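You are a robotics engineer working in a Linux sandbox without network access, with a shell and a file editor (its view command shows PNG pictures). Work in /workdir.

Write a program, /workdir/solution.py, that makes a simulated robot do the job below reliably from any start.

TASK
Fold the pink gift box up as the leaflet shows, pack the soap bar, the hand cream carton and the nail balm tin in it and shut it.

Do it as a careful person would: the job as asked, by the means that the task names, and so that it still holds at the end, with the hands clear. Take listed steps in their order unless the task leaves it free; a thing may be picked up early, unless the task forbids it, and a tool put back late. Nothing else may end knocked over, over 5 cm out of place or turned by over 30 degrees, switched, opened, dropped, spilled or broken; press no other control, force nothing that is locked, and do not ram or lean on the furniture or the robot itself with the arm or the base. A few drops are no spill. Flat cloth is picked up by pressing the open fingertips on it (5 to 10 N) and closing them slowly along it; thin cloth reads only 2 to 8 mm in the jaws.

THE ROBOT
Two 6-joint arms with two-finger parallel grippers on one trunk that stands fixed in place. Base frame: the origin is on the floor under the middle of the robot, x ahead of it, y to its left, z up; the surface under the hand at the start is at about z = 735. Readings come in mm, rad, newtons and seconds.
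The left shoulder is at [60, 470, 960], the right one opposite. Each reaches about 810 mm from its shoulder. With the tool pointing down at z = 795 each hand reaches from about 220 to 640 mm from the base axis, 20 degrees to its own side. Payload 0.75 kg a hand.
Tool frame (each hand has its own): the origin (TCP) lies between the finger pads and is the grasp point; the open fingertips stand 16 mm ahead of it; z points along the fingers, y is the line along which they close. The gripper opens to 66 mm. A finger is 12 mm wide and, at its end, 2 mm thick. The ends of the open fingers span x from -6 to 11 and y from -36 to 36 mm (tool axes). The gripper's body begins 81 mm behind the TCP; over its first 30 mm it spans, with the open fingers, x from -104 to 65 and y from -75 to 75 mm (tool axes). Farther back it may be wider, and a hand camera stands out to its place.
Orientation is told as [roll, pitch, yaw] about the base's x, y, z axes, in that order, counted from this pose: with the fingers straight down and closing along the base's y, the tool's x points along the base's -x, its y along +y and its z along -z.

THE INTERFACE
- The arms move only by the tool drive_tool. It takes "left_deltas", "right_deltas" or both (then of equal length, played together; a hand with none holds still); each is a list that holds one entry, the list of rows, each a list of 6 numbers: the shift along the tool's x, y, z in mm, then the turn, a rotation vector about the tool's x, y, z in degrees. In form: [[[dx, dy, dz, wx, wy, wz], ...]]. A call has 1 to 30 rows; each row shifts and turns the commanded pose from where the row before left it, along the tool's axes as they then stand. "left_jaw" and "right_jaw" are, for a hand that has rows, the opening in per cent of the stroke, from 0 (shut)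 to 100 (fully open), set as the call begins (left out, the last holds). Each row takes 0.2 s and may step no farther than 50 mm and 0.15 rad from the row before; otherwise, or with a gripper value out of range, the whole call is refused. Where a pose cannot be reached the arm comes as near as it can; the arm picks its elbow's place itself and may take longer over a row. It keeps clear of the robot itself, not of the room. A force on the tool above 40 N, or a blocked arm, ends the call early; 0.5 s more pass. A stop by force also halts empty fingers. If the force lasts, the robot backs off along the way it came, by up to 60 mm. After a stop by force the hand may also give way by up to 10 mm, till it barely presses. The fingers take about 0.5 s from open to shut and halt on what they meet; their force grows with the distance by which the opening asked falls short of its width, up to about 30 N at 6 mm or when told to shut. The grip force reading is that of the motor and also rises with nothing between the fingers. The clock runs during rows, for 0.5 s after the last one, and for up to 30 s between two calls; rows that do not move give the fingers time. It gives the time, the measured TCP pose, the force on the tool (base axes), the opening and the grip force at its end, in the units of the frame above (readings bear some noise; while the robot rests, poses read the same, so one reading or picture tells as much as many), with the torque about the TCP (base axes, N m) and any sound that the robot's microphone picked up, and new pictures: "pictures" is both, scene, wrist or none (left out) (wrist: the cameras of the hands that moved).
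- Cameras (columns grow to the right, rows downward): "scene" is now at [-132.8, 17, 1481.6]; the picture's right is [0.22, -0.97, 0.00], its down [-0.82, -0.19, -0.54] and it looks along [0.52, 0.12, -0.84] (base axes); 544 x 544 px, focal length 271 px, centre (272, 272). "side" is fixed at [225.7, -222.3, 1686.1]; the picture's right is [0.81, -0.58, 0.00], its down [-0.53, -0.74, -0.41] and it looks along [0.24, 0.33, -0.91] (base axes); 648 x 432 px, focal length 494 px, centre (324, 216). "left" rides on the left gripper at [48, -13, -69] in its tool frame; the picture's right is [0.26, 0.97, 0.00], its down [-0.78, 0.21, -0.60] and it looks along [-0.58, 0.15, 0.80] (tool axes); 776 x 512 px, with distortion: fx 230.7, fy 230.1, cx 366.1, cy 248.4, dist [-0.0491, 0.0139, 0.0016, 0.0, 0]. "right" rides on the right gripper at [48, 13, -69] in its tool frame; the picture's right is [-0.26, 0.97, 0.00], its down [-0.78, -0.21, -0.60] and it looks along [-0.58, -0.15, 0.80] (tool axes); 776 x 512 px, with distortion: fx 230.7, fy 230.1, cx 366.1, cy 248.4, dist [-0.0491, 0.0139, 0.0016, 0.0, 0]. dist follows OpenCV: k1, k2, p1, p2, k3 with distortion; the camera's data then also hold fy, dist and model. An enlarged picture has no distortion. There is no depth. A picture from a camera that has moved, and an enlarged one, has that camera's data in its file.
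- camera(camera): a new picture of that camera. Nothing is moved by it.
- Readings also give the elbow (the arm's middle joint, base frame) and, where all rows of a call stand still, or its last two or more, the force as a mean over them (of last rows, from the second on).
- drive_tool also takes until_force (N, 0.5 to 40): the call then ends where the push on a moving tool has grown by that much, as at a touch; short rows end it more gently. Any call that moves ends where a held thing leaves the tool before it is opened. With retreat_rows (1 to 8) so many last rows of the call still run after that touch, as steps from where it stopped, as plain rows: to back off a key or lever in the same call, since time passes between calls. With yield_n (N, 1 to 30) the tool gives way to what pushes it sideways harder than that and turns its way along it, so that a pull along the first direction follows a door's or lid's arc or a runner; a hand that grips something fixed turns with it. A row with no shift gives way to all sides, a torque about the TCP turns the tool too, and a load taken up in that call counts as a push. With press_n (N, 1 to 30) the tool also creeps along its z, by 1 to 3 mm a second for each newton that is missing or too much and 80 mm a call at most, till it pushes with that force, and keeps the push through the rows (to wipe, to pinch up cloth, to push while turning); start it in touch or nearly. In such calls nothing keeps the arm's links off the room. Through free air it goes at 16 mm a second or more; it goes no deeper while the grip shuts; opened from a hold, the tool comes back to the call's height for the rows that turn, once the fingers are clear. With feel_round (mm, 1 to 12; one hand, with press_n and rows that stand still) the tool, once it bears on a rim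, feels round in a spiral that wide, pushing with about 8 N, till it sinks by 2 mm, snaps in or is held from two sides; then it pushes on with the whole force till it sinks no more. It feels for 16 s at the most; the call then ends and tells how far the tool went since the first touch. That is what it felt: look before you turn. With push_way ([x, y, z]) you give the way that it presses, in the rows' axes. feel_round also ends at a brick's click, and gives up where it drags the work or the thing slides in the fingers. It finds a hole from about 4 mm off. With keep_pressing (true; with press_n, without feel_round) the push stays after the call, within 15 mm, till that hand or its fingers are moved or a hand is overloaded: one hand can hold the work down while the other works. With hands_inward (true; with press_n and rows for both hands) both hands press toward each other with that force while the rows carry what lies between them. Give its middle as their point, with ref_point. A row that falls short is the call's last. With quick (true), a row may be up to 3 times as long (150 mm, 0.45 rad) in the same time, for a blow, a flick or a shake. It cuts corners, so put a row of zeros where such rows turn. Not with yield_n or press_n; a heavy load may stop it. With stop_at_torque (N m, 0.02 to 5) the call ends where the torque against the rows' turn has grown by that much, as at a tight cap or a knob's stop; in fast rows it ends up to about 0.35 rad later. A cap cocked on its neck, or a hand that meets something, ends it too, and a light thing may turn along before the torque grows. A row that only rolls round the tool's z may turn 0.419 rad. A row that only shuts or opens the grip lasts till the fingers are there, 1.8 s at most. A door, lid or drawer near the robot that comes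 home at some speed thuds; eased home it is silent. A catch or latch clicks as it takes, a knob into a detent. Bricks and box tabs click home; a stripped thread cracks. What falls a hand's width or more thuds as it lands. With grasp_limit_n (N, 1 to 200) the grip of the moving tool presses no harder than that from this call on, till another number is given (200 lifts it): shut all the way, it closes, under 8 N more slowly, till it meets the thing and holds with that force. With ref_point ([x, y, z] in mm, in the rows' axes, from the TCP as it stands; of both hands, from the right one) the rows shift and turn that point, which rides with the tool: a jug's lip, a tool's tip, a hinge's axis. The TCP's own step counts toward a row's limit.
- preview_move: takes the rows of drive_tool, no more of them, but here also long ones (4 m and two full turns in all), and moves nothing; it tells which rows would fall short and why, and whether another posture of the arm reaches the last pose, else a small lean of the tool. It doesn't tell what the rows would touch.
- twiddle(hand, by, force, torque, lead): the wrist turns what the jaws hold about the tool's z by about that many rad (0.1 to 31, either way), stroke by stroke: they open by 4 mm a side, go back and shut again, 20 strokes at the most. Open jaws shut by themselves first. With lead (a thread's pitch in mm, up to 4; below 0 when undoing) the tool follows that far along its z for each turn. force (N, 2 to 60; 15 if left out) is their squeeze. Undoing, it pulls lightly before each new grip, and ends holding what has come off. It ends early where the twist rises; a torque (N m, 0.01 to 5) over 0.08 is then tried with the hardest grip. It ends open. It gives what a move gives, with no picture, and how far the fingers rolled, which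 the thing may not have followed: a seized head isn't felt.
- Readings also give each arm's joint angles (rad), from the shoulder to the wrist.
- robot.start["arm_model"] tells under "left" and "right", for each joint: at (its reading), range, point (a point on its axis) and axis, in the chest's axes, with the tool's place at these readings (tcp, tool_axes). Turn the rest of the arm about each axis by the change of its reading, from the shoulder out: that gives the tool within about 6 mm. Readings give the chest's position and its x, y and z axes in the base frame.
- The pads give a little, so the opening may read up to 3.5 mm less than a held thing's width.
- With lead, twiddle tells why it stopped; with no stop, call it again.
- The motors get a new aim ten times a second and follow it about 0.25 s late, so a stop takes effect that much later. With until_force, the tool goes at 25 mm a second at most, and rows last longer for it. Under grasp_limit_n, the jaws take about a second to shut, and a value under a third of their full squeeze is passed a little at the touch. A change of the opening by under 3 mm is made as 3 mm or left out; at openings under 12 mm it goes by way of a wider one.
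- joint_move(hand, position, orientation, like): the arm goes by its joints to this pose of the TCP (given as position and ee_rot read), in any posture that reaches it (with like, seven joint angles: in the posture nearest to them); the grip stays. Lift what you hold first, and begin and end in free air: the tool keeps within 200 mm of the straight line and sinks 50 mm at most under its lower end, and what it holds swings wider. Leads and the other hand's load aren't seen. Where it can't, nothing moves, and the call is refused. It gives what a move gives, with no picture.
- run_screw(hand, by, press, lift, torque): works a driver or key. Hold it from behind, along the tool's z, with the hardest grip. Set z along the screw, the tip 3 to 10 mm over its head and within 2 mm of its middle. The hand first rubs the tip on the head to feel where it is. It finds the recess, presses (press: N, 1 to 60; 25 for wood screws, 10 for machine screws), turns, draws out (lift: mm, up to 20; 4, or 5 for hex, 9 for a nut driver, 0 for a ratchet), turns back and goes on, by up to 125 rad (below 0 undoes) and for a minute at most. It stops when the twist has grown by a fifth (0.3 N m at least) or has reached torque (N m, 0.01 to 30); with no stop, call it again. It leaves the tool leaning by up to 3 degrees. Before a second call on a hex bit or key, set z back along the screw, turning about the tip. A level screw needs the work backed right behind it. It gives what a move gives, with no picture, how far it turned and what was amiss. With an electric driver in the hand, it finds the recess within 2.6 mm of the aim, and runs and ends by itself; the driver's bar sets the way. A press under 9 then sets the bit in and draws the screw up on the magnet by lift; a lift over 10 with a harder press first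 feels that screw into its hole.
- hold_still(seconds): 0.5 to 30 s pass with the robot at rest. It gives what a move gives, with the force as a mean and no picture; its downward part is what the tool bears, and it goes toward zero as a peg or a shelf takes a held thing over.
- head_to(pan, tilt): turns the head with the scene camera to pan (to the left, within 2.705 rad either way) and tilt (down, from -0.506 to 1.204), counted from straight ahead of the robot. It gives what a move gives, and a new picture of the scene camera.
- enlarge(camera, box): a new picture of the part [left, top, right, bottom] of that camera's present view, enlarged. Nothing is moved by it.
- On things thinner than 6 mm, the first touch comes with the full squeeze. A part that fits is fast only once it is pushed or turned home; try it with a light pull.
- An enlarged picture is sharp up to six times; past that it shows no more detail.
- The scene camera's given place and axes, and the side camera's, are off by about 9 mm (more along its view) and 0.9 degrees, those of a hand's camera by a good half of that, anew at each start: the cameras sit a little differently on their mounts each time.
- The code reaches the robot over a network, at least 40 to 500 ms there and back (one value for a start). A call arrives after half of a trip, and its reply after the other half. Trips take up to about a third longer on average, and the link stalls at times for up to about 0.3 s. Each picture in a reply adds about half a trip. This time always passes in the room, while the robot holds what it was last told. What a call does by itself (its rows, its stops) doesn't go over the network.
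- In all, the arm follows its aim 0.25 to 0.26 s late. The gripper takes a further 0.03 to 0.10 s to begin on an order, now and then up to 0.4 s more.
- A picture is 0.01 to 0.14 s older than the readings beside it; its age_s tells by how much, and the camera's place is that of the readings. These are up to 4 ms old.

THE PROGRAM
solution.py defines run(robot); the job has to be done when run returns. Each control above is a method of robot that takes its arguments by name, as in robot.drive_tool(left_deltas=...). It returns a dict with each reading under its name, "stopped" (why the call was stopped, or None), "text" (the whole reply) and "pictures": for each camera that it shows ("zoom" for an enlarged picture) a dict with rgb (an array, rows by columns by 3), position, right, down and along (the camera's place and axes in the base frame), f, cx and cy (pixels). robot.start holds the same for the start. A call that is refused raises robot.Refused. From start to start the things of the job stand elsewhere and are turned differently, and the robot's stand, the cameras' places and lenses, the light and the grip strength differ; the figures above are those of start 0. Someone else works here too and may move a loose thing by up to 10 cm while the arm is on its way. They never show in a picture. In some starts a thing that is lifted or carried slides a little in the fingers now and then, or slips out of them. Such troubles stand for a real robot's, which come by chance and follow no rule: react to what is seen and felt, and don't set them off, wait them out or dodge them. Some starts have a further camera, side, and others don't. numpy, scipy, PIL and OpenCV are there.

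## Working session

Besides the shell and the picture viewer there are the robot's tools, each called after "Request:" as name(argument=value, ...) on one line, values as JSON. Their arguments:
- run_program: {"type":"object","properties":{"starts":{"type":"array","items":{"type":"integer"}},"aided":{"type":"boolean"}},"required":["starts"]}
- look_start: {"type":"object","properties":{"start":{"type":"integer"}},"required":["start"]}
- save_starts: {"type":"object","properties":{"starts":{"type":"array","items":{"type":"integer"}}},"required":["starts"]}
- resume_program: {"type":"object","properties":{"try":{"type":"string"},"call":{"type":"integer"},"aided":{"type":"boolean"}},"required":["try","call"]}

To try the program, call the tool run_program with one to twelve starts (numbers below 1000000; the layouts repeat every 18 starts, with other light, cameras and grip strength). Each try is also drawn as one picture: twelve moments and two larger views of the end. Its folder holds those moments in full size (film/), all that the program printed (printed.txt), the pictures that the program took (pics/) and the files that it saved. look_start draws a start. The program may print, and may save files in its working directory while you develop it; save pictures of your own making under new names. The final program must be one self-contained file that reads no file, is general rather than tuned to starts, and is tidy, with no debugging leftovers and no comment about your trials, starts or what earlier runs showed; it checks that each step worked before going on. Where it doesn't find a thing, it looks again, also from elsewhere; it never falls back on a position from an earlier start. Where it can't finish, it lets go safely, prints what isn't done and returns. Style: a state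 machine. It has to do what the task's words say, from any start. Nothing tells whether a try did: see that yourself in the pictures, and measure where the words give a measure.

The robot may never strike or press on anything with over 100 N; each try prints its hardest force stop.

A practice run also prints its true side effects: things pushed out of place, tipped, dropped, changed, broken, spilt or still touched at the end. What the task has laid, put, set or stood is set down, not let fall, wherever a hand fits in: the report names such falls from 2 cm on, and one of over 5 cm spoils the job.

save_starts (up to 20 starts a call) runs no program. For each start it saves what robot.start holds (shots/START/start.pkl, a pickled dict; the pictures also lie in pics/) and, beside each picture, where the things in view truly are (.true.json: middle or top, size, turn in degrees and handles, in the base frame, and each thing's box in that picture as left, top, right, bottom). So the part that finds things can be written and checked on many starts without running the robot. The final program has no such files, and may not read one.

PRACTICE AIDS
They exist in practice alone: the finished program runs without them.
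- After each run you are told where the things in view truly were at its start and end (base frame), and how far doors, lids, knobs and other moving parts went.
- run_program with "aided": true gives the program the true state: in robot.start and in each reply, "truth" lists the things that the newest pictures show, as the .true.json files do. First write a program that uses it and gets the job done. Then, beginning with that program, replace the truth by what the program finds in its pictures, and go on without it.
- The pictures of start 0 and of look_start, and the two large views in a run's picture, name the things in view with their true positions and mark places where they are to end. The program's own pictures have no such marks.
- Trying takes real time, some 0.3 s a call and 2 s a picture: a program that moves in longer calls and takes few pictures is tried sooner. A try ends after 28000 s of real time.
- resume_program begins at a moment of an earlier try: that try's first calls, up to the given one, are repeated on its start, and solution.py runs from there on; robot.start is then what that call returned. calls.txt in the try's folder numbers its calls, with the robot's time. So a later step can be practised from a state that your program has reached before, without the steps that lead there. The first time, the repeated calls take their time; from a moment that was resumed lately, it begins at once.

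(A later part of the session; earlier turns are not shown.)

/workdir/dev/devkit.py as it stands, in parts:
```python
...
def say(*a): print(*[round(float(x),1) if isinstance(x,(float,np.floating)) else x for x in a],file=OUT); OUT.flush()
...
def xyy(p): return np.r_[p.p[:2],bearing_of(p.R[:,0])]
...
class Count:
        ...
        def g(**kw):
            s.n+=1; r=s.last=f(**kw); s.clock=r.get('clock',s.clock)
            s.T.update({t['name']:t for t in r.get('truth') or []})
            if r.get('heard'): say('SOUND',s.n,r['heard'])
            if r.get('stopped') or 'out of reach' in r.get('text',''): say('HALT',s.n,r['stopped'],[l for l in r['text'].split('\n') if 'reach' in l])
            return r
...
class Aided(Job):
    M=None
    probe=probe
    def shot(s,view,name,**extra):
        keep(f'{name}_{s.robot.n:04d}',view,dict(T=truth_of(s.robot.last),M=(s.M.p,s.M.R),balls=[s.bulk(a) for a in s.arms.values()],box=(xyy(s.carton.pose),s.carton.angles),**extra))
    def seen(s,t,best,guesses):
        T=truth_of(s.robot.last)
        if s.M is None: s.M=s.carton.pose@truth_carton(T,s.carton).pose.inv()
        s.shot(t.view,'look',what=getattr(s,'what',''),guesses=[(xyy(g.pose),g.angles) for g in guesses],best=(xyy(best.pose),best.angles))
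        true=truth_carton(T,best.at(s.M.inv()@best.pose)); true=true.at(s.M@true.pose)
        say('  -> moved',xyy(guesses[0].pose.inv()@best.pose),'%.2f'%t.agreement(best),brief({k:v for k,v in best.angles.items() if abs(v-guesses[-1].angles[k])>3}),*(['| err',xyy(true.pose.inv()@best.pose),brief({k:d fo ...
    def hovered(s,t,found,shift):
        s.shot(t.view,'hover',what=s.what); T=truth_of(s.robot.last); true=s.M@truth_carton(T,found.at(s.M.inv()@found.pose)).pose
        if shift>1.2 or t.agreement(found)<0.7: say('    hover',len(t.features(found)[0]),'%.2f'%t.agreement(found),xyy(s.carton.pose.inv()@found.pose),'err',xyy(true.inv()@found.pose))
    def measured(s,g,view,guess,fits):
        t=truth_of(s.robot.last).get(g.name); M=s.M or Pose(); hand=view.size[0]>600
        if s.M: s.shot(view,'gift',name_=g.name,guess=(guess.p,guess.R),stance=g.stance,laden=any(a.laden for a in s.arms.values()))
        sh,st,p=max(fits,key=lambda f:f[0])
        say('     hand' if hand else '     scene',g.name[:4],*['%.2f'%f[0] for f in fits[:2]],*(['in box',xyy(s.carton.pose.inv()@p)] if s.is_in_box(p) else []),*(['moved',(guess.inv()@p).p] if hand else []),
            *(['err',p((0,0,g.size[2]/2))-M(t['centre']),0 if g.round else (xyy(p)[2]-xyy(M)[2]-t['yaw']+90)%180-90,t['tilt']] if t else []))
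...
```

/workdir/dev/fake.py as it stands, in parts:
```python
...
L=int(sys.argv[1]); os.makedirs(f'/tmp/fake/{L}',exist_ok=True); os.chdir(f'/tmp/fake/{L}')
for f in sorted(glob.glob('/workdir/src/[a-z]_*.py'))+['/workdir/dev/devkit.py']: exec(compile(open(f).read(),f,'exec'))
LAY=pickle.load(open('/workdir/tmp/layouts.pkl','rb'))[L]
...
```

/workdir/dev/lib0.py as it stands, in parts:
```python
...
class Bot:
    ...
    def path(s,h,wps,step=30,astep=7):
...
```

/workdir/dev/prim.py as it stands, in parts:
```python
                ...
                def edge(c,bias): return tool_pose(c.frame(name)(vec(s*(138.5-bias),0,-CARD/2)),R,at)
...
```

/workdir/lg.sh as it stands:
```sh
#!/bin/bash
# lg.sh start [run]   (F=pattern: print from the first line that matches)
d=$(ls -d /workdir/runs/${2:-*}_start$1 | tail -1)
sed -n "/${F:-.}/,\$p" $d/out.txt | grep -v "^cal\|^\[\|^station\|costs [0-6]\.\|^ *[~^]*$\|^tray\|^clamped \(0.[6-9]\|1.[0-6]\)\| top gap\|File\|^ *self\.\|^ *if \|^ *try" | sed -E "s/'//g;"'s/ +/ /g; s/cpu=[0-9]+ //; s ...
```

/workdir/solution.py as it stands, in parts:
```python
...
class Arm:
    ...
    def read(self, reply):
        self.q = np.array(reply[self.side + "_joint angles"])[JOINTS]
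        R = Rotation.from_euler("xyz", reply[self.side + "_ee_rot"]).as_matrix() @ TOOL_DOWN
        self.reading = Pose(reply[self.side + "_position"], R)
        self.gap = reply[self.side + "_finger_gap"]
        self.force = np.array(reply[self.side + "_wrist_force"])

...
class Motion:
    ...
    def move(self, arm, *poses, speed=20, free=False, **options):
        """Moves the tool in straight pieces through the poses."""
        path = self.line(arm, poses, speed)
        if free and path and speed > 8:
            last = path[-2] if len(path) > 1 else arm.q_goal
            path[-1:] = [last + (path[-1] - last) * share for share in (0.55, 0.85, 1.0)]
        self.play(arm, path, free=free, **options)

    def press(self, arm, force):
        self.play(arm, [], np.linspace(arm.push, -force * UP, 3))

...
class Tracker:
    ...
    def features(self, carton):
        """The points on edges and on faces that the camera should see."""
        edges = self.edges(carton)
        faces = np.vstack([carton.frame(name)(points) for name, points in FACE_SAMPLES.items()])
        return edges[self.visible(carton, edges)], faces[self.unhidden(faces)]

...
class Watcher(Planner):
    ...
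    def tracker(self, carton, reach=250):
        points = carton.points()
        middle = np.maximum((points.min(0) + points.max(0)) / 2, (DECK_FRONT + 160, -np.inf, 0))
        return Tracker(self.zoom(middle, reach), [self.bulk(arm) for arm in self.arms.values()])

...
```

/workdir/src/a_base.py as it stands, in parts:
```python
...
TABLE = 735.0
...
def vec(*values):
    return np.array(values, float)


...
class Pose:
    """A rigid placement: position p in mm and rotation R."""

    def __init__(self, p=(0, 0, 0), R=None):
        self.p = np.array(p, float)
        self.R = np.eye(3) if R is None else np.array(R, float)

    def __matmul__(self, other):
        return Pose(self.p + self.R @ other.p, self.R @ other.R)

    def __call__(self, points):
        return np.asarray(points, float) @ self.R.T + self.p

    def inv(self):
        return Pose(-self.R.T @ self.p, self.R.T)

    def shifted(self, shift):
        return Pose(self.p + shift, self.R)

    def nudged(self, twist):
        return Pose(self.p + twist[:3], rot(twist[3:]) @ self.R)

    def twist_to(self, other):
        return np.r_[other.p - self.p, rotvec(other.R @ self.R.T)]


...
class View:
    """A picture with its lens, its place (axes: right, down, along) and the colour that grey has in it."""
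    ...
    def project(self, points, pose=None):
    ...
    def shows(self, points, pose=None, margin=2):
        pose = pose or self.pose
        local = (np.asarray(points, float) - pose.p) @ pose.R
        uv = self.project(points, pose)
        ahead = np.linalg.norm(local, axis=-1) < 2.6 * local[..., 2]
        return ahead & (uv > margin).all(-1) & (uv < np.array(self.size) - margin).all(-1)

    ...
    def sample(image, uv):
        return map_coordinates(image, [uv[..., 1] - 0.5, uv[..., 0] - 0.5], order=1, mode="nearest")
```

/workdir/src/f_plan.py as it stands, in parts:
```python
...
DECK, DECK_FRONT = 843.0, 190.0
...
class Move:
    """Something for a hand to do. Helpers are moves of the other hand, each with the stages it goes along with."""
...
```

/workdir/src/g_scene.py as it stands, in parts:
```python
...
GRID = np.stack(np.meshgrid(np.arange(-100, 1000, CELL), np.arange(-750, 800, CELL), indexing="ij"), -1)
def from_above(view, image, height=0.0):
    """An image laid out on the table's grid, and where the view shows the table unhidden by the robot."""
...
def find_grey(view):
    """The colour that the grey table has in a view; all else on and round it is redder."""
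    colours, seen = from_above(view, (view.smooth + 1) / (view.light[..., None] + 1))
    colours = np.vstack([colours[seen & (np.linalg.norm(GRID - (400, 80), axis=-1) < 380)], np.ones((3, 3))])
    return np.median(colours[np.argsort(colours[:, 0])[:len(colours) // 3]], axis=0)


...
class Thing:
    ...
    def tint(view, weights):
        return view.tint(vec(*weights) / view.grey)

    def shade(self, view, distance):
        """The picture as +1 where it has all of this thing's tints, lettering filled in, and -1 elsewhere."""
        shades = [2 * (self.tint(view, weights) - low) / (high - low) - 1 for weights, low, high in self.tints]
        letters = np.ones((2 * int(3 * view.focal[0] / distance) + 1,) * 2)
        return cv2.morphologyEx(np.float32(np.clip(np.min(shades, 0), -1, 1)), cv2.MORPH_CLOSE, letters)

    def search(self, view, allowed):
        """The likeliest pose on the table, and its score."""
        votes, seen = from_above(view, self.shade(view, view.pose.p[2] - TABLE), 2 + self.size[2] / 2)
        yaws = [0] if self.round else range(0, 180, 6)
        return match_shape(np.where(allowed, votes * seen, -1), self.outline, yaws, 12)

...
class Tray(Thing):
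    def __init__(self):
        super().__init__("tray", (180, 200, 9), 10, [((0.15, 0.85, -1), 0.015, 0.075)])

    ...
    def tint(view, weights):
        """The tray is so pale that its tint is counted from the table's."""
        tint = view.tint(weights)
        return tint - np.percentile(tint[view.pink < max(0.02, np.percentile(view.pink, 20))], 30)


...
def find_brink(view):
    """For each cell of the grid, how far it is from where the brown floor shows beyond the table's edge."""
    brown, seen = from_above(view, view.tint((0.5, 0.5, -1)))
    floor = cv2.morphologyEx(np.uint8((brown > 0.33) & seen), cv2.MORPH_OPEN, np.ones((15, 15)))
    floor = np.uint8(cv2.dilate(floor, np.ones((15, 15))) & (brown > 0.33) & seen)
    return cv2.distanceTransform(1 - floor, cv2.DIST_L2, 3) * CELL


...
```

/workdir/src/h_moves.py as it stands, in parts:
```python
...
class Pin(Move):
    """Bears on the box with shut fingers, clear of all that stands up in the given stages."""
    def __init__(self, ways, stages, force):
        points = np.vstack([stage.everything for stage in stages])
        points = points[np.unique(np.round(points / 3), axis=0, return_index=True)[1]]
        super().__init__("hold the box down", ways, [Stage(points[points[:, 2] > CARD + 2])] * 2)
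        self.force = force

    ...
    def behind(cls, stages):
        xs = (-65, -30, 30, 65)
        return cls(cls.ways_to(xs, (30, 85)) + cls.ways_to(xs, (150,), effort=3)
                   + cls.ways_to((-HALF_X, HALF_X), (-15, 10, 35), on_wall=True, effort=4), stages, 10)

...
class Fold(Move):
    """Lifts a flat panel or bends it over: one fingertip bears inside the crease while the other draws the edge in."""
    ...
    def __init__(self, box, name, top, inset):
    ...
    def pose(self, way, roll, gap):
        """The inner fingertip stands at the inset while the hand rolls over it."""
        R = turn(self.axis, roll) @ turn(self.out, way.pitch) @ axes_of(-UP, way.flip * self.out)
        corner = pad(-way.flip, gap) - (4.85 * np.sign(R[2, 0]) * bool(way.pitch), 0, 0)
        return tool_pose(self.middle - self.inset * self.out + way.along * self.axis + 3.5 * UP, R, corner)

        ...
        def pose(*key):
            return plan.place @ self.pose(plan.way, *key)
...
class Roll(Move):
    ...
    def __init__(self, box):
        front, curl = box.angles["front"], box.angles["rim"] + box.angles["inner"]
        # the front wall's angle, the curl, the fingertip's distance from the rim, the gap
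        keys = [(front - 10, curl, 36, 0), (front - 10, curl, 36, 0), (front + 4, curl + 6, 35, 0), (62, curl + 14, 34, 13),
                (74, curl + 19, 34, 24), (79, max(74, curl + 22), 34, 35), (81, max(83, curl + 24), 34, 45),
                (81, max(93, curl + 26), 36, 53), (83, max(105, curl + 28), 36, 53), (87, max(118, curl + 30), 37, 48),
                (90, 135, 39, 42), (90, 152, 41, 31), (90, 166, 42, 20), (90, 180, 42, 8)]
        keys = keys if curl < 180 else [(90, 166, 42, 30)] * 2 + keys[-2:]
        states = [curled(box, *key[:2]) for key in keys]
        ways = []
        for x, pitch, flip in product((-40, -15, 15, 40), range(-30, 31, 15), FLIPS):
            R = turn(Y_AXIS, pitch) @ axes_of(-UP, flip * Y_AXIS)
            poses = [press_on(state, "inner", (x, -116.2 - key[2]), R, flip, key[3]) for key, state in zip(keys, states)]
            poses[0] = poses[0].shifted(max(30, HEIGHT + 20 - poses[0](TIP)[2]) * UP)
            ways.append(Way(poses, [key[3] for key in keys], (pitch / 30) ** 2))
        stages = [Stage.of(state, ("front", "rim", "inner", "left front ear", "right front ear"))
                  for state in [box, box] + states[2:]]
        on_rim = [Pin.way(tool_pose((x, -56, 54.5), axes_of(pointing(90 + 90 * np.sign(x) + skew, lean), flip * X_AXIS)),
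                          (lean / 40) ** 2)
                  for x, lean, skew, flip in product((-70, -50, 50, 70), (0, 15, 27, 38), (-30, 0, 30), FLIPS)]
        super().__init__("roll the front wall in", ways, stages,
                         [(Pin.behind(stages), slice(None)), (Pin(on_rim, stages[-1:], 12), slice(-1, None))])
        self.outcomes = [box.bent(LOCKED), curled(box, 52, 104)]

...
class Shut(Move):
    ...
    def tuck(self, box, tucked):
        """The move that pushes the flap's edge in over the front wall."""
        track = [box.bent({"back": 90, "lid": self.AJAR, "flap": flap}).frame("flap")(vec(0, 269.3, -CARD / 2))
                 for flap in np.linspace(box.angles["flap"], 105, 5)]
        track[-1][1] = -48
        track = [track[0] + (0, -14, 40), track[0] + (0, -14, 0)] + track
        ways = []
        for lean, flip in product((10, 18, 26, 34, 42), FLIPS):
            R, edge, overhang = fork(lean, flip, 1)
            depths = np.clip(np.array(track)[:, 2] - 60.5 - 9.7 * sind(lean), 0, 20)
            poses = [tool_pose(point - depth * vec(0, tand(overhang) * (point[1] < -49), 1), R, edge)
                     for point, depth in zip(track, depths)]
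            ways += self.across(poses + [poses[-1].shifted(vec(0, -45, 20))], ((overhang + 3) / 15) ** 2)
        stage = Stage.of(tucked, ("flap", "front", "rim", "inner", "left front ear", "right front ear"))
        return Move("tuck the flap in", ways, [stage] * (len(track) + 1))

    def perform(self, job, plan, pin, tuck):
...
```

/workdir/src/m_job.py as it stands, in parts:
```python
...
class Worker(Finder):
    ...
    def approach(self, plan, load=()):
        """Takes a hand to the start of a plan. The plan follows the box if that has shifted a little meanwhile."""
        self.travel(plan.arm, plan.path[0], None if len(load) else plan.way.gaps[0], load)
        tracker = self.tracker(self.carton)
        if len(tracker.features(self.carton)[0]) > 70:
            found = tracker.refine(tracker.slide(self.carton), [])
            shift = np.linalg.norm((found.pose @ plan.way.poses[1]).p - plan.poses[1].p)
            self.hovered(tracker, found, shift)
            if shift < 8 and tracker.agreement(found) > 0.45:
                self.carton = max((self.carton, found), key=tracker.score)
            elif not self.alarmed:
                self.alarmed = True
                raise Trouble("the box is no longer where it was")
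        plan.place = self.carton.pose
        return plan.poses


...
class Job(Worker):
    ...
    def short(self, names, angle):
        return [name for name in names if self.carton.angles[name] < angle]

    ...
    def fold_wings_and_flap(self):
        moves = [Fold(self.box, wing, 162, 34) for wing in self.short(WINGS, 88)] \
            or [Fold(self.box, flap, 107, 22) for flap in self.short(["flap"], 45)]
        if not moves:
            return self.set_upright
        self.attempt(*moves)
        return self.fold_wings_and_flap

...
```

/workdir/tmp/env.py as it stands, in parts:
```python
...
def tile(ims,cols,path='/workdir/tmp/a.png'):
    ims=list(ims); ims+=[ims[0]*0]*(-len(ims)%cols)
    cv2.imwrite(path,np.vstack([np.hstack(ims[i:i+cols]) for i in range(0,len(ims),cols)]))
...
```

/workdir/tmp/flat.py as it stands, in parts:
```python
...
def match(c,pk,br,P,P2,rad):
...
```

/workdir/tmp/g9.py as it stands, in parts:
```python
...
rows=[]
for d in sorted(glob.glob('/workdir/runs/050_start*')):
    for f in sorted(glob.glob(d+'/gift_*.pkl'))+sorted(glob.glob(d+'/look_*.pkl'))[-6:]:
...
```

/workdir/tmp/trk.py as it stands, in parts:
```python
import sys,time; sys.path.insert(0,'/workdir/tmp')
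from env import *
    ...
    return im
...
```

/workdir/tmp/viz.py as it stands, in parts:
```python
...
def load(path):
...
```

```bash
cd /workdir; d=$(ls -d runs/*_start21|tail -1); tail -n +5 $d/out.txt | cut -c1-190 | sed 's/  */ /g; s/ [lr]be=[0-9]*//g; s/array//' | head -14
```

```text
2 [-98.4 74.7] -98.4 [44.8, 51.7, 1.5] edge [-88.8 92.5] top -96.4 [ 0. -3.6 0.9]
3 [-59.3 79.2] -72.2 [65.8, 62.2, 2.5] edge [-44.9 90.6] top -80.8 [ 0.8 -4.1 1.3]
4 [-41.2 74.8] -64.8 [76.4, 68.4, 3.6] edge [-24.5 80.7] top -71.7 [ 0.5 -4.4 1.6]
5 [-32.5 70.3] -67.1 [80.9, 71.7, 4.5] edge [-16.7 74.1] top -67.7 [ 1. -4.2 1.5]
6 [-25.8 65.5] -70.3 [81.4, 77.9, 7.1] edge [-13.4 65.8] top -67.3 [-0.5 0.4 3.2]
7 [-23.4 57.7] -76.1 [81.2, 86.9, 8.6] edge [-12. 56.] top -67.5 [-0.6 1. 2.2]
8 [-21.2 50.3] -73.8 [84.1, 93.2, 9.0] edge [-9.6 47.1] top -64.8 [-0.2 -3.4 2.5]
9 [-18.6 42. ] -66.1 [85.9, 88.9, 24.4] edge [-10.5 36.3] top -63.2 [-0.1 -3.2 3.9]
10 [-21.3 27.9] -62.9 [88.3, 93.5, 36.4] edge [-16.3 21.1] top -61.0 [0.1 0.6 2.8]
11 [-28.7 19.7] -59.5 [90.5, 102.6, 41.4] edge [-24.9 10.2] top -59.0 [0.6 0.8 2.5]
12 [-36.7 13.8] -57.1 [90.5, 102.3, 58.6] edge [-38.2 3.5] top -59.0 [-0.5 4.6 3.4]
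13 [-46.8 14.3] -56.1 [89.5, 74.3, 102.5] edge [-52.2 3.3] top -60.0 [ 2. -2.5 0.3]
 pinched gap 5.4 F [0.6 1.3 0.6] | (([1.4, 2.7, 1. ]), 0) fro=90 rim=74 inn=106 lef=89 lfe=90 rig=89 rfe=90 []
~~~~~^^^^^^^^^^^^^^
```

```bash
cd /workdir; grep -n "isn't between the jaws" src/*.py; grep -c "scene tray 0.[0-3]" runs/050_start*/out.txt | tr '\n' ' '; grep -n "tray" runs/050_start30/out.txt | head -8; F="shut the lid costs" W=170 ./lg.sh 22 050 | grep -v scene | head -30; grep -h -A4 "fold the flap" runs/050_start{18,19,22,25,26,27}/out.txt | grep "bent\|moved\|stroke" | sed 's/  */ /g; s/ [lr][fb]e=[-0-9]*//g; s/array//; s/fro=.*inn=[0-9]*//' | cut -c1-130
```

```text
src/h_moves.py:375:            raise Trouble("the front wall isn't between the jaws")
src/i_pack.py:49:            raise Trouble(f"the {gift.name} isn't between the jaws")
runs/050_start18/out.txt:0 runs/050_start19/out.txt:0 runs/050_start20/out.txt:0 runs/050_start21/out.txt:0 runs/050_start22/out.txt:0 runs/050_start24/out.txt:0 runs/050_start25/out.txt:0 runs/050_start26/out.txt:0 runs/050_start27/out.txt:0 runs/050_start30/out.txt:21 26:search tray [ 452. -586.   72.] 0.44
27:     scene tray 0.04
41:     scene tray 0.05
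46:     scene tray 0.03
59:search tray [ 456. -586.   72.] 0.33
60:     scene tray 0.01
67:search tray [ 456. -586.   72.] 0.33
68:     scene tray 0.04
 735 shut lid left 2.1 [-20 223 64] [0 -0.3]
 735 pin right 1.7 [75 -29 55] [-0.7 0]
 735 tuck flap in right 1.9 [20 -99 85] [0 0.2]
 upright gap 0.0 F [0.8 0.3 18.2] | [-0.2 -1  1] 0 bac=87 lid=4 fla=44 lw=95 rw=90
 ajar gap 0.0 F [0.1 -0.3 17] | [-0.7 -1.8 1] 0 bac=90 lid=54 fla=44 lw=95 rw=98
 hover 225 0.65 [-2.4 -6.1 -0] err [0.4 1.8 0.2]
 ready gap 59.8 F [0.1 -0.1 0.6] | [-0.7 -1.4 1] 0 bac=90 lid=52 fla=44 lw=95 
 in gap 59.8 F [5.5 -9.9 -0.5] | [-0.2 -0.5 1] 0 bac=83 lid=57 fla=73 lw=95 rw=90
 off gap 59.8 F [-1.9 3.6 -2] | [-0.2 -0.5 1] 0 bac=90 lid=69 fla=18 lw=95 
 -> [8 -4.5 19.8] 0.58 bac=85 lid=39 | err [1 5.8 -0.1] bac=3 lid=-14 fla=42 lbe=-5
 -> [0.1 -0.4 -0] 0.88 bac=80 lid=53 fla=9 | err [1.2 1.7 0.1] fla=3 lbe=-5
shut lid costs inf
TROUBLE 779 no hand can shut lid
 -> [-0 -0 -0] 0.88 | err [1.1 1.6 0.1] fla=3 lbe=-5
shut lid costs inf
TROUBLE 784 no hand can shut lid
 -> [0 0 -0] 0.89 | err [1.1 1.7 0.1] fla=3 lbe=-5
shut lid costs inf
TROUBLE 790 no hand can shut lid
 -> [0 -0 0] 0.89 | err [1.2 1.6 0.1] fla=3 lbe=-5
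shut lid costs inf
TROUBLE 796 no hand can shut lid
 -> [-0 0 -0] 0.89 | err [1.1 1.6 0.1] fla=3 lbe=-5
shut lid costs inf
TROUBLE 802 no hand can shut lid
GIVING UP in shut_lid
stroke 12.9 0 57.2 58.3
stroke 12.9 20.9 52.7 57.4
stroke 12.9 34 47.0 31.6
 -> moved [-0.5 1.5 -0.1] 0.81 fla=48 | err [ 1.5 -0.2 0. ] fla=-4
stroke 15.6 0 59.9 58.1
stroke 15.6 22.2 55.0 57.4
stroke 15.6 34 49.8 48.2
stroke 15.6 34 49.8 35.5
stroke 15.7 0 60.0 59.2
stroke 15.7 22.2 55.0 57.8
stroke 15.7 34 49.9 47.9
stroke 15.7 34 49.9 35.0
stroke 12.7 0 57.0 57.6
stroke 12.7 20.8 52.5 50.8
stroke 12.7 34 46.8 32.0
 -> moved [0.5 3. 0.1] 0.90 fla=46 | err [ 0.1 0.1 -0.4]
stroke 14.9 0 59.2 59.0
stroke 14.9 21.8 54.3 52.2
stroke 14.9 34 49.0 33.2
 -> moved [ 1. -4.9 0.9] 0.85 fla=46 rw=98 | err [-0.2 -0.4 -0. ]
stroke 15.1 0 59.4 60.8
stroke 15.1 21.9 54.5 58.4
stroke 15.1 34 49.3 34.0
 -> moved [ 0. 1.4 -0. ] 0.86 fla=46 | err [ 1.6 0.7 -0. ] fla=-4 rw=3
```

```bash
cd /workdir && cat > tmp/g7.py <<'EOF'
import sys; sys.path.insert(0,'/workdir/tmp')
from trk import *
ims=[]
for s in (30,):
    v=View(load(f'/workdir/runs/050_start{s}/pics/060_zoom.png')); g=Tray()
    ims+=[v.rgb[...,::-1],np.uint8(127*(1+g.shade(v,750)))[...,None].repeat(3,2)]
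tile([i[170:] for i in ims],2)
EOF
python3 tmp/g7.py
```

```text
(no output)
```

View /workdir/tmp/a.png

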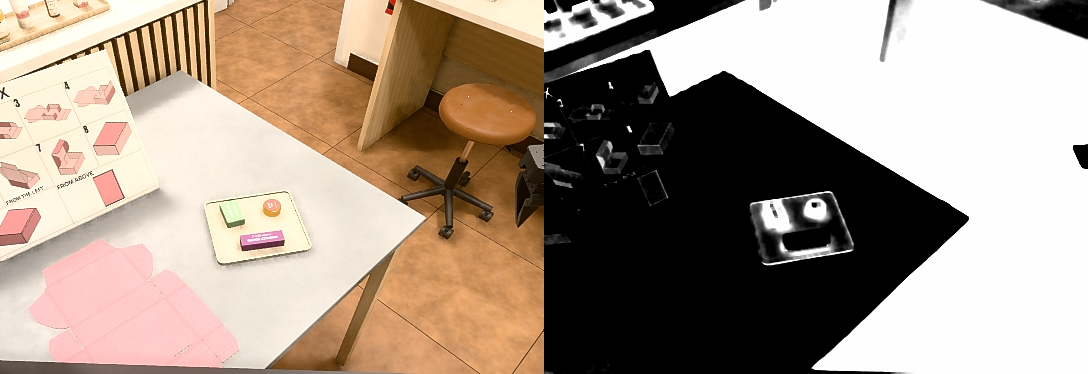

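```bash
cd /workdir && cat > tmp/g12.py <<'EOF'
import sys; sys.path.insert(0,'/workdir/tmp')
from trk import *
import json
np.set_printoptions(precision=3)
ims=[]
for d in sorted(glob.glob('/workdir/runs/050_start*'))+sorted(glob.glob('/workdir/runs/049_start*')):
    s=int(d.split('start')[-1]); fs=[f for f in sorted(glob.glob(d+'/pics/0[3-7]*_zoom.png')) if (c:=json.load(open(f[:-3]+'json')))['position'][2]>1300 and c['f']<700]
    if len(fs)<2: continue
    v0,v=View(load(fs[-2] if len(fs)>2 else fs[0])),View(load(fs[-1])); v0=View(load([f for f in fs if json.load(open(f[:-3]+'json'))['f']<445][0])); v.grey=v0.grey=find_grey(v0)
    T={t['name']:t for t in json.load(open(glob.glob(f'/workdir/shots/{s%18}/pics/*scene.true.json')[0]))['things']} if 0 else None
    b=find_brink(v0); rgb,seen=from_above(v0,v0.rgb[...,::-1]); rgb[(b>0)&(b<9)]=(255,0,0)
    g=Tray(); p,sc=g.search(v,(b>16)&(GRID[...,0]<800))
    t=v.tint(vec(.15,.85,-1)/v.grey); ring=np.c_[g.outline,np.zeros(20)]
    print(s,xyy(p).round(),'%.2f'%sc,'tray',np.percentile(v.sample(t,v.project(p(ring*0.85))),[20,80]),'table',np.percentile(v.sample(t,v.project(p(ring*1.15))),[20,80]),'level %.3f'%np.median(v.tint((.15,.85,-1))-g.tint(v,(.15,.85,-1))),'floor',np.percentile(from_above(v0,v0.tint((.5,.5,-1)))[0][b==0],[5,50]))
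    im=rgb[::-1,::-1][30:200,60:].copy(); cv2.putText(im,str(s),(2,14),0,.5,(0,0,255)); ims.append(cv2.resize(im,None,fx=.8,fy=.8,interpolation=cv2.INTER_AREA))
tile(ims[:10],5)
EOF
python3 tmp/g12.py
```

```text
18 [568. -74.  78.] 0.77 tray [0.117 0.14 ] table [0.021 0.027] level 0.119 floor [0.436 0.638]
19 [ 572. -198.  162.] 0.71 tray [0.095 0.108] table [-0.001  0.004] level 0.057 floor [0.424 0.497]
20 [ 444. -270.  114.] 0.75 tray [0.083 0.125] table [-0.014  0.008] level 0.029 floor [0.343 0.436]
21 [ 608. -210.  114.] 0.75 tray [0.113 0.164] table [0.016 0.022] level 0.048 floor [0.407 0.469]
22 [512. -94.  24.] 0.61 tray [0.098 0.103] table [-0.001  0.008] level 0.071 floor [0.41  0.468]
24 [ 620. -110.   24.] 0.66 tray [0.096 0.106] table [0.001 0.019] level 0.048 floor [0.386 0.457]
25 [556.  18. 168.] 0.34 tray [0.091 0.101] table [0.001 0.003] level 0.062 floor [0.396 0.451]
26 [ 408. -554.   72.] 0.31 tray [0.323 0.359] table [0.314 0.376] level 0.131 floor [0.483 0.56 ]
27 [ 468. -282.   96.] 0.74 tray [0.234 0.257] table [0.12  0.142] level 0.118 floor [0.489 0.541]
30 [ 488. -582.   78.] 0.45 tray [0.352 0.493] table [0.326 0.505] level 0.104 floor [0.439 0.517]
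0 [572. -62.  72.] 0.36 tray [0.032 0.073] table [0.005 0.013] level 0.073 floor [0.456 0.532]
```

View /workdir/tmp/a.png

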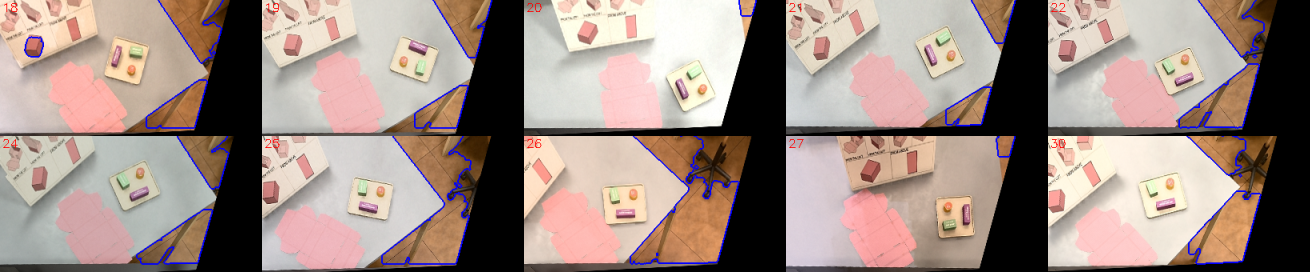

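```bash
cd /workdir && python3 - <<'EOF'
import sys; sys.path.insert(0,'dev'); from sub import sub
sub('src/g_scene.py','''        tint = view.tint(weights)
        return tint - np.percentile(tint[view.pink < max(0.02, np.percentile(view.pink, 20))], 30)''','''        tint = view.tint(vec(*weights) / view.grey)
        colour = np.maximum(view.pink / 0.02, tint / 0.2)
        return tint - np.percentile(tint[colour <= max(1, np.percentile(colour, 15))], 30)''')
sub('src/g_scene.py','''    """For each cell of the grid, how far it is from where the brown floor shows beyond the table's edge."""''','''    """For each cell of the grid, how far it is from where the brown floor shows beyond the table's edge, or may be."""''')
sub('src/g_scene.py','''    floor = np.uint8(cv2.dilate(floor, np.ones((15, 15))) & (brown > 0.33) & seen)
''','''    beyond = ~view.shows(np.dstack([np.maximum(GRID, (DECK_FRONT + 130, -np.inf)), np.full(seen.shape, TABLE)]))
    floor = np.uint8(cv2.dilate(floor, np.ones((15, 15))) & (brown > 0.33) & seen | beyond)
''')
sub('src/m_job.py','''[Fold(self.box, flap, 107, 22) for flap in self.short(["flap"], 45)]''','''[Fold(self.box, flap, 112, 22) for flap in self.short(["flap"], 56)]''')
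EOF
python3 tmp/g12.py | cut -c1-100; grep -n "def travel" -A32 src/f_plan.py
```

```text
18 [568. -74.  78.] 0.77 tray [0.117 0.14 ] table [0.021 0.027] level 0.111 floor [0. 0.]
19 [ 572. -198.  162.] 0.75 tray [0.095 0.108] table [-0.001  0.004] level 0.036 floor [0. 0.]
20 [ 444. -270.  114.] 0.75 tray [0.083 0.125] table [-0.014  0.008] level 0.026 floor [0. 0.]
21 [ 608. -210.  114.] 0.74 tray [0.113 0.164] table [0.016 0.022] level 0.034 floor [0. 0.]
22 [516. -98.  24.] 0.78 tray [0.098 0.104] table [-0.001  0.007] level 0.036 floor [0. 0.]
24 [ 620. -110.   24.] 0.71 tray [0.096 0.106] table [0.001 0.019] level 0.020 floor [0. 0.]
25 [556.  18. 168.] 0.70 tray [0.091 0.101] table [0.001 0.003] level 0.032 floor [0. 0.]
26 [528.  58.   6.] 0.61 tray [0.082 0.1  ] table [-0.006  0.004] level 0.106 floor [0. 0.]
27 [ 468. -282.   96.] 0.74 tray [0.234 0.257] table [0.12  0.142] level 0.114 floor [0. 0.]
30 [572. -14.  12.] 0.57 tray [0.061 0.076] table [0.003 0.006] level 0.062 floor [0. 0.]
0 [572. -62.  78.] 0.44 tray [0.038 0.063] table [0.   0.01] level 0.064 floor [0. 0.]
256:    def travel(self, arm, q, gap=None, load=()):
257-        path, lack = self.route(arm, q, gap, load)
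258-        if lack > 3:
259-            raise Trouble(f"the {arm.side} hand finds no free way")
260-        self.glide(arm, path, gap)
261-
262-    def glide(self, arm, path, gap=None):
263-        """Follows a joint path, starting and ending gently."""
264-        path = np.vstack([arm.q_goal, path])
265-        way = np.r_[0, np.cumsum(np.abs(np.diff(path, axis=0) * JOINT_PACE).max(1) + 1e-9)]
266-        count = int(way[-1] / 0.085) + 3
267-        marks = way[-1] * (0.5 - 0.5 * np.cos(np.pi * np.arange(1, count + 1) / count))
268-        rows = np.stack([np.interp(marks, way, joint) for joint in path.T], 1)
269-        self.play(arm, rows, np.zeros(3), gap, free=True)
270-
271-    @staticmethod
272-    def parked(arm):
273-        q = arm.postures(vec(330, arm.sign * 420, 1000), TOOL_DOWN)[0][0]
274-        return np.r_[q[:5], np.clip(arm.q_goal[5], -1.5, 1.5)]
275-
276-    def park(self, *arms):
277-        """Takes hands out of the way and out of the pictures, first the one that has the freer way."""
278-        busy = [arm for arm in arms if np.abs(self.parked(arm) - arm.q_goal)[:3].max() > 0.1]
279-        if len(busy) > 1 and self.route(busy[0], self.parked(busy[0]))[1] > self.route(busy[1], self.parked(busy[1]))[1]:
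280-            busy.reverse()
281-        for arm in busy:
282-            self.travel(arm, self.parked(arm))
```

```bash
cd /workdir && python3 - <<'EOF'
import sys; sys.path.insert(0,'dev'); from sub import sub
sub('src/g_scene.py','0.015, 0.075','0.012, 0.062')
EOF
sed -n '1,175p' src/f_plan.py; for s in 22 25; do echo == $s; W=150 F="fold the" ./lg.sh $s 050 | head -14; done
```

```text
# ---------------------------------------------------------------- clearance and the choice of postures

class Solid:
    """A convex body."""

    def __init__(self, corners):
        self.corners = np.array(corners, float)
        self.planes = np.unique(ConvexHull(self.corners).equations.round(5), axis=0)

    def distances(self, points):
        return (points @ self.planes[:, :3].T + self.planes[:, 3]).max(-1)

    def distance(self, points):
        return self.distances(points).min(initial=FAR)

    def edge_points(self, step):
        on = np.abs(self.corners @ self.planes[:, :3].T + self.planes[:, 3]) < 0.02
        return np.vstack([np.linspace(a, b, 2 + int(np.linalg.norm(b - a) / step))
                          for i, a in enumerate(self.corners) for j, b in enumerate(self.corners[:i])
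                          if (on[i] & on[j]).sum() > 1])


def block(xs, ys, zs):
    return Solid([(x, y, z) for x in xs for y in ys for z in zs])


FAR = 60.0
FINGER = Solid(np.vstack([finger_corners(1, 0, 65), finger_corners(1, 0, 65)[4:] - (0, 0, 32)]))
BODY = [block((-32, 32), (-76, 76), (-125, -80)), block((-38, 38), (-38, 38), (-235, -80)),
        block((25, 66), (-30, 30), (-105, -62)), block((-118, -30), (-33, 33), (-142, -88))]
BODY_POINTS = np.vstack([part.edge_points(16) for part in BODY])
FINGER_POINTS = FINGER.edge_points(10)
DECK, DECK_FRONT = 843.0, 190.0
PLATFORM = block((-400, DECK_FRONT), (-620, 620), (DECK - 60, DECK))
FOREARM = 38.0
BALLS = np.array([(3, 1, 6, 12), (3, 4, -16, 18), (0, 10, -44, 26), (3, -1, 6, 12), (3, -4, -16, 18), (0, -10, -44, 26),
                  (0, 52, -100, 34), (0, -52, -100, 34), (0, 0, -100, 44), (45, 0, -84, 35), (-55, 0, -115, 38),
                  (-92, 0, -115, 38), (0, 0, -150, 44), (0, 0, -200, 44)], float)
RADII = np.r_[BALLS[:, 3], [FOREARM] * 6]


def balls(p, R, gap, elbow):
    """The middles of the balls that cover a hand and its forearm, for one pose or for many."""
    spread = np.sign(BALLS[:, 1]) * (np.arange(len(BALLS)) < 6) * np.asarray(gap, float)[..., None] / 2
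    hand = p[..., None, :] + (BALLS[:, :3] + spread[..., None] * vec(0, 1, 0)) @ R.swapaxes(-1, -2)
    wrist = hand[..., -1:, :]
    return np.concatenate([hand, wrist + (elbow[..., None, :] - wrist) * np.linspace(1 / 6, 1, 6)[:, None]], -2)


def apart(one, other):
    """The room between two arms, each given by one or more sets of balls."""
    gaps = cdist(one.reshape(-1, 3), other.reshape(-1, 3)) - np.resize(RADII, other.size // 3)
    return (gaps.min(1) - np.resize(RADII, one.size // 3)).min()


@lru_cache(None)
def hand_points(gap):
    finger = FINGER_POINTS + (0, gap / 2, 0)
    return np.vstack([finger, finger * (1, -1, 1), BODY_POINTS])


def hand_distance(pose, gap, points, fingers=True):
    """How far points are from the hand's body and, if asked, from its fingers."""
    local = (points - pose.p) @ pose.R
    local[:, 1] = np.abs(local[:, 1])
    local = local[(np.abs(local - (-25, 0, -110)) < (125, 105, 155)).all(1)]
    distance = min(part.distance(local) for part in BODY)
    return min(distance, FINGER.distance(local - (0, gap / 2, 0))) if fingers else distance


class Stage:
    """A moment of a move: all points that the hand's body has to miss, and those that its fingers have to miss too."""

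    def __init__(self, everything, shunned=None):
        self.everything = everything
        self.shunned = everything if shunned is None else shunned

    @classmethod
    def of(cls, carton, touch=()):
        return cls(carton.points(), carton.points([name for name in PANELS if name not in touch]))

    def room(self, pose, gap):
        return min(hand_distance(pose, gap, self.shunned) * 2 - 2, hand_distance(pose, gap, self.everything, False) - 4)


def swept(moments):
    """Of the box's points at several moments, those that move."""
    return np.array(moments)[:, np.ptp(moments, axis=0).max(1) > 1].reshape(-1, 3)


class Way:
    """One way to do a move: for each stage a tool pose in the box frame and a gap of the jaws."""

    def __init__(self, poses, gaps, effort=0.0, **details):
        self.poses, self.gaps, self.effort = poses, np.broadcast_to(gaps, len(poses)), effort
        self.__dict__.update(details)


class Move:
    """Something for a hand to do. Helpers are moves of the other hand, each with the stages it goes along with."""

    def __init__(self, what, ways, stages, helpers=(), sides=SIDES):
        self.what, self.ways, self.stages, self.helpers, self.sides = what, ways, stages, helpers, sides
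        self.p = np.array([[pose.p for pose in way.poses] for way in ways])
        self.R = np.array([[pose.R for pose in way.poses] for way in ways])
        self.gaps, self.efforts = np.array([way.gaps for way in ways]), np.array([way.effort for way in ways])
        self.swept = swept([stage.everything for stage in stages])
        self.meets, self.rooms = (), {}

    def room(self, way):
        """A way's least spare room from the box and the table; the fingers may come closer than the rest."""
        if way not in self.rooms:
            self.rooms[way] = min(min(pose(BODY_POINTS)[:, 2].min() - 6, stage.room(pose, gap))
                                  for pose, gap, stage in zip(way.poses, way.gaps, self.stages))
        return self.rooms[way]


class Plan:
    """A way of a move, taken by one arm with the box at a given place."""

    def __init__(self, arm, move, way, place, path, elbows, cost):
        self.arm, self.move, self.way, self.place, self.path, self.elbows, self.cost = arm, move, way, place, path, elbows, cost
        self.tightness = None

    @property
    def poses(self):
        return [self.place @ pose for pose in self.way.poses]

    @cached_property
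    def bulk(self):
        poses = self.poses
        return balls(np.array([pose.p for pose in poses]), np.array([pose.R for pose in poses]), self.way.gaps, self.elbows)


class Planner(Motion):
    """Picks postures that reach well and keep clear, and travels between them."""

    def __init__(self, robot):
        super().__init__(robot)
        self.carton = None
        self.fixtures = {"platform": PLATFORM}

    @property
    def box(self):
        """The carton in its own frame."""
        return self.carton.at(Pose())

    def other(self, arm):
        return self.arms["right" if arm.side == "left" else "left"]

    def free(self, points, apart_from=()):
        """How far points are from all that stands about besides the box."""
        return min(fixture.distance(points) for name, fixture in self.fixtures.items() if name not in apart_from)

    def clearance(self, pose, gap, bulk, box_points, meets=()):
        """The hand's and the forearm's spare room from what stands about, and the forearm's from the box."""
        forearm = bulk[-7:]
        return min(self.free(pose(hand_points(round(gap))), meets) - 4, self.free(forearm) - FOREARM + 5,
                   cdist(forearm, box_points).min(initial=2 * FAR) - FOREARM)

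    def bulk(self, arm, q=None, gap=None):
        q = arm.q if q is None else q
        pose = arm.true_pose(q)
        return balls(pose.p, pose.R, arm.gap if gap is None else gap, arm.frames(q)[1][2])

    @staticmethod
    def reach(move, place, arm):
        """For each way: its cost with that of stretching and of a straight wrist, its joint path and the elbow's."""
        q, span, elbows = arm.postures(place(move.p), place.R @ move.R)
        q = np.unwrap(q, axis=2)
        spare = (np.minimum(q - arm.limits[:, 0], arm.limits[:, 1] - q) * vec(1, 3, 1, 1, 1, 1)).min((2, 3))
        bend = np.abs(q[..., 4]).min(2)
        twist = np.abs(np.diff(q[..., 3], axis=2)).sum(2)
== 22
fold left costs 13.5
 50 fold left left 0.7 {30 0 1} [-110 30 2] [0 0]
strokes(7.9) 59.4/57.5 55.2/54.7 50.1/48.6 47.6/44.2 HALT 82 stopped in row 4 left hand: force on tool passed its limit at 40 N 
TROUBLE 82 left hand was stopped: stopped in row 4 left hand: force on tool passed its limit at 40 N 
 -> [-0.5 -0.5 -0.5] 0.91 lef=31 |
fold left costs 13.5
 87 fold left left 0.6 {30 0 1} [-105 30 2] [0 0]
strokes(12.9) 54.5/39.4  -> [3.5 0.3 -0.8] 0.90 lef=45 |
 scene tray 0.97
 scene hand 0.99 err [2.3 -0.4 0] 0.1 0
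 scene soap 1.00 err [0.9 0.2 0] 0.7 0
fold left costs 10.0
 109 fold left left 0.3 {0 0 1} [-91 0 2] [0 0]
 bent 28.5 16.9 gap 11.2 F [-7 0.1 26.9] | [0.1 1.1 1] 0 lef=148 lfe=-24 lbe=-24
== 25
 50 fold right left 2.4 {0 24 1} [110 4 4] [-0 0.4]
strokes(8.2) 59.7/58.4 55.5/55.2 50.3/49.0 48.0/46.4 48.0/33.2  -> [-10.8 -1.8 2.9] 0.97 rig=46 |
 95 fold right left 2.7 {0 24 1} [91 4 4] [-0 0.4]
 bent 26.6 15.8 gap 9.0 F [3.3 -0.3 20.5] | [-1.5 0  1] 0 rig=144 rfe=-8 rbe=-8
 -> [-4.8 -0.9 -0.2] 0.84 rig=86 |
fold left costs inf
 124 move box left 0.0 [89 0 37] [-0.1 0]
 -> [-2.2 -1 -0.5] 0.86 |
 134 fold left left 1.2 {0 12 1} [-110 -5 3] [0 -0.2]
strokes(5.7) 57.2/58.0 53.3/53.2 48.6/34.0 HALT 157 stopped in row 1 left hand: force on tool passed its limit at 43 N 
TROUBLE 157 left hand was stopped: stopped in row 1 left hand: force on tool passed its limit at 43 N 
 -> [16.1 0.1 -0.7] 0.80 lef=48 |
 162 fold left left 0.7 {0 0 1} [-91 0 2] [0 0]
 bent 25.4 15.1 gap 10.6 F [-5.4 -0.6 26] | [-1.8 -0.4 1] 0 lef=147 lfe=-23 lbe=-23 rig=84
```

```bash
cd /workdir && python3 - <<'EOF'
import sys; sys.path.insert(0,'dev'); from sub import sub
sub('src/f_plan.py','''        self.meets, self.rooms = (), {}''','''        self.meets, self.rooms, self.in_sight = (), {}, True''')
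sub('src/m_job.py','''        tracker = self.tracker(self.carton)
        if len(tracker.features(self.carton)[0]) > 70:''','''        tracker = plan.move.in_sight and self.tracker(self.carton)
        if tracker and len(tracker.features(self.carton)[0]) > 70:''')
sub('src/h_moves.py','''        super().__init__("roll the front wall in", ways, stages,
                         [(Pin.behind(stages), slice(None)), (Pin(on_rim, stages[-1:], 12), slice(-1, None))])
''','''        press = Pin(on_rim, stages[-1:], 12)
        press.in_sight = False
        super().__init__("roll the front wall in", ways, stages, [(Pin.behind(stages), slice(None)), (press, slice(-1, None))])
''')
sub('src/h_moves.py','''        return Move("tuck the flap in", ways, [stage] * (len(track) + 1))
''','''        move = Move("tuck the flap in", ways, [stage] * (len(track) + 1))
        move.in_sight = False
        return move
''')
sub('dev/devkit.py','''    M=None
    probe=probe
''','''    M=None
    def probe(s,arm,*tag): say('    ',*tag,'gap',arm.gap,'F',s.carton.pose.R.T@arm.force)
''')
EOF
cat > final.py <<'EOF'
"""Builds the clean solution.py from src/."""
import glob,re,ast,sys
text=''.join(open(f).read() for f in sorted(glob.glob('/workdir/src/[a-z]_*.py')))
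text=''.join(l for l in text.splitlines(True) if not re.match(r'\s*(job|self)\.(say|probe|report|seen|hovered|measured)\(',l))
ast.parse(text)
open(sys.argv[1] if len(sys.argv)>1 else '/workdir/solution.py','w').write(text)
words=re.findall(r'\w+',text)
from collections import Counter
n=Counter(words)
names={x.name for x in ast.walk(ast.parse(text)) if isinstance(x,(ast.FunctionDef,ast.ClassDef))}|{x.id for x in ast.walk(ast.parse(text)) if isinstance(x,ast.Name)}|{x.attr for x in ast.walk(ast.parse(text)) if isinstance(x,ast.Attribute) and isinstance(x.ctx,ast.Store)}|{(x.asname or x.name) for x in ast.walk(ast.parse(text)) if isinstance(x,ast.alias)}
import builtins
print(len(text.splitlines()),'lines; longest',max(map(len,text.splitlines())),'; once only:',sorted(k for k in names if n[k]==1 and not hasattr(builtins,k)))
EOF
python3 final.py /tmp/final.py; cat dev/fake.py; cat drysum.py
```

```text
2293 lines; longest 132 ; once only: ['__call__', '__matmul__', 'run']
# dry run of the plan on a kinematic stand-in: fake.py layout...
import sys,pickle,glob,os,numpy as np
os.environ['OMP_NUM_THREADS']='1'
sys.path.insert(0,'/workdir/tmp'); from truth import start
L=int(sys.argv[1]); os.makedirs(f'/tmp/fake/{L}',exist_ok=True); os.chdir(f'/tmp/fake/{L}')
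for f in sorted(glob.glob('/workdir/src/[a-z]_*.py'))+['/workdir/dev/devkit.py']: exec(compile(open(f).read(),f,'exec'))
LAY=pickle.load(open('/workdir/tmp/layouts.pkl','rb'))[L]
class Fake:
    class Refused(Exception): pass
    def __init__(s,i): s.start=start(i); s.n=0; s.clock=0
class Dry(Job):
    def play(s,arm,path,push=None,jaw=None,rest=1,free=False,**o):
        if len(path): arm.q=np.array(path[-1]); arm.q_goal=arm.q.copy()
        if jaw is not None: arm.gap=max(jaw,34*(o.get('grasp_limit_n')==GENTLE_GRIP))
        s.robot.n+=1; s.robot.clock+=0.2*(len(path)+rest)+0.8
    def wait(s,t): s.robot.clock+=t
    def report(s,plans): report(s,plans); s.did=plans[0]; s.before=s.carton
    def step_back(s,first):
        s.carton=s.guesses[0]; s.clicks=2; super().step_back(first)
    def look(s): pass
    def peer(s,*a): pass
    def measure(s,*a): return True
    def grip_offset(s,*a): return 0
    def approach(s,plan,load=()): s.travel(plan.arm, plan.path[0], None if len(load) else plan.way.gaps[0], load); return plan.poses
    def find_things(s):
        for g in s.gifts+[s.tray]:
            s.record(g,s.carton.pose@g.seat if g.seat else g.pose or box_pose(*LAY['things'][g.name]).shifted(UP*4*(g is not s.tray))); g.seen=True
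def make():
    j=Dry(Fake(L)); j.carton=Carton(box_pose(*LAY['box'])); j.home=j.carton.pose; j.brink=LAY['brink']
    j.fixtures['easel']=Solid(box_pose(*LAY['easel'])(EASEL)); j.find_things()
    for a in j.arms.values(): j.park(a)
    return j
if __name__=='__main__':
    j=make(); state=j.fold_side_walls
    try:
        for _ in range(60):
            state=state()
            if not state: say('DONE',j.robot.n,j.robot.clock,time.process_time()); break
    except Exception: say(traceback.format_exc()[-700:])
import sys,re
for L in sys.argv[1:] or range(18):
    out=[]; t=open(f'/tmp/fake/{L}/out.txt').read().split('\n'); st=''
    for l in t:
        m=re.match(r'(.*) costs (\S+)',l)
        if m: out.append(''.join(w[0] for w in m[1].split() if w!='the')+('%.0f'%float(m[2])))
        if l.startswith('station'): st=re.sub(r'[ .]+',',',l[9:l.index(']')].strip(' .'))
        if 'move the box' in l: out.append('['+st+']')
    print(L,' '.join(out),[l for l in t if l][-1][:90])
```

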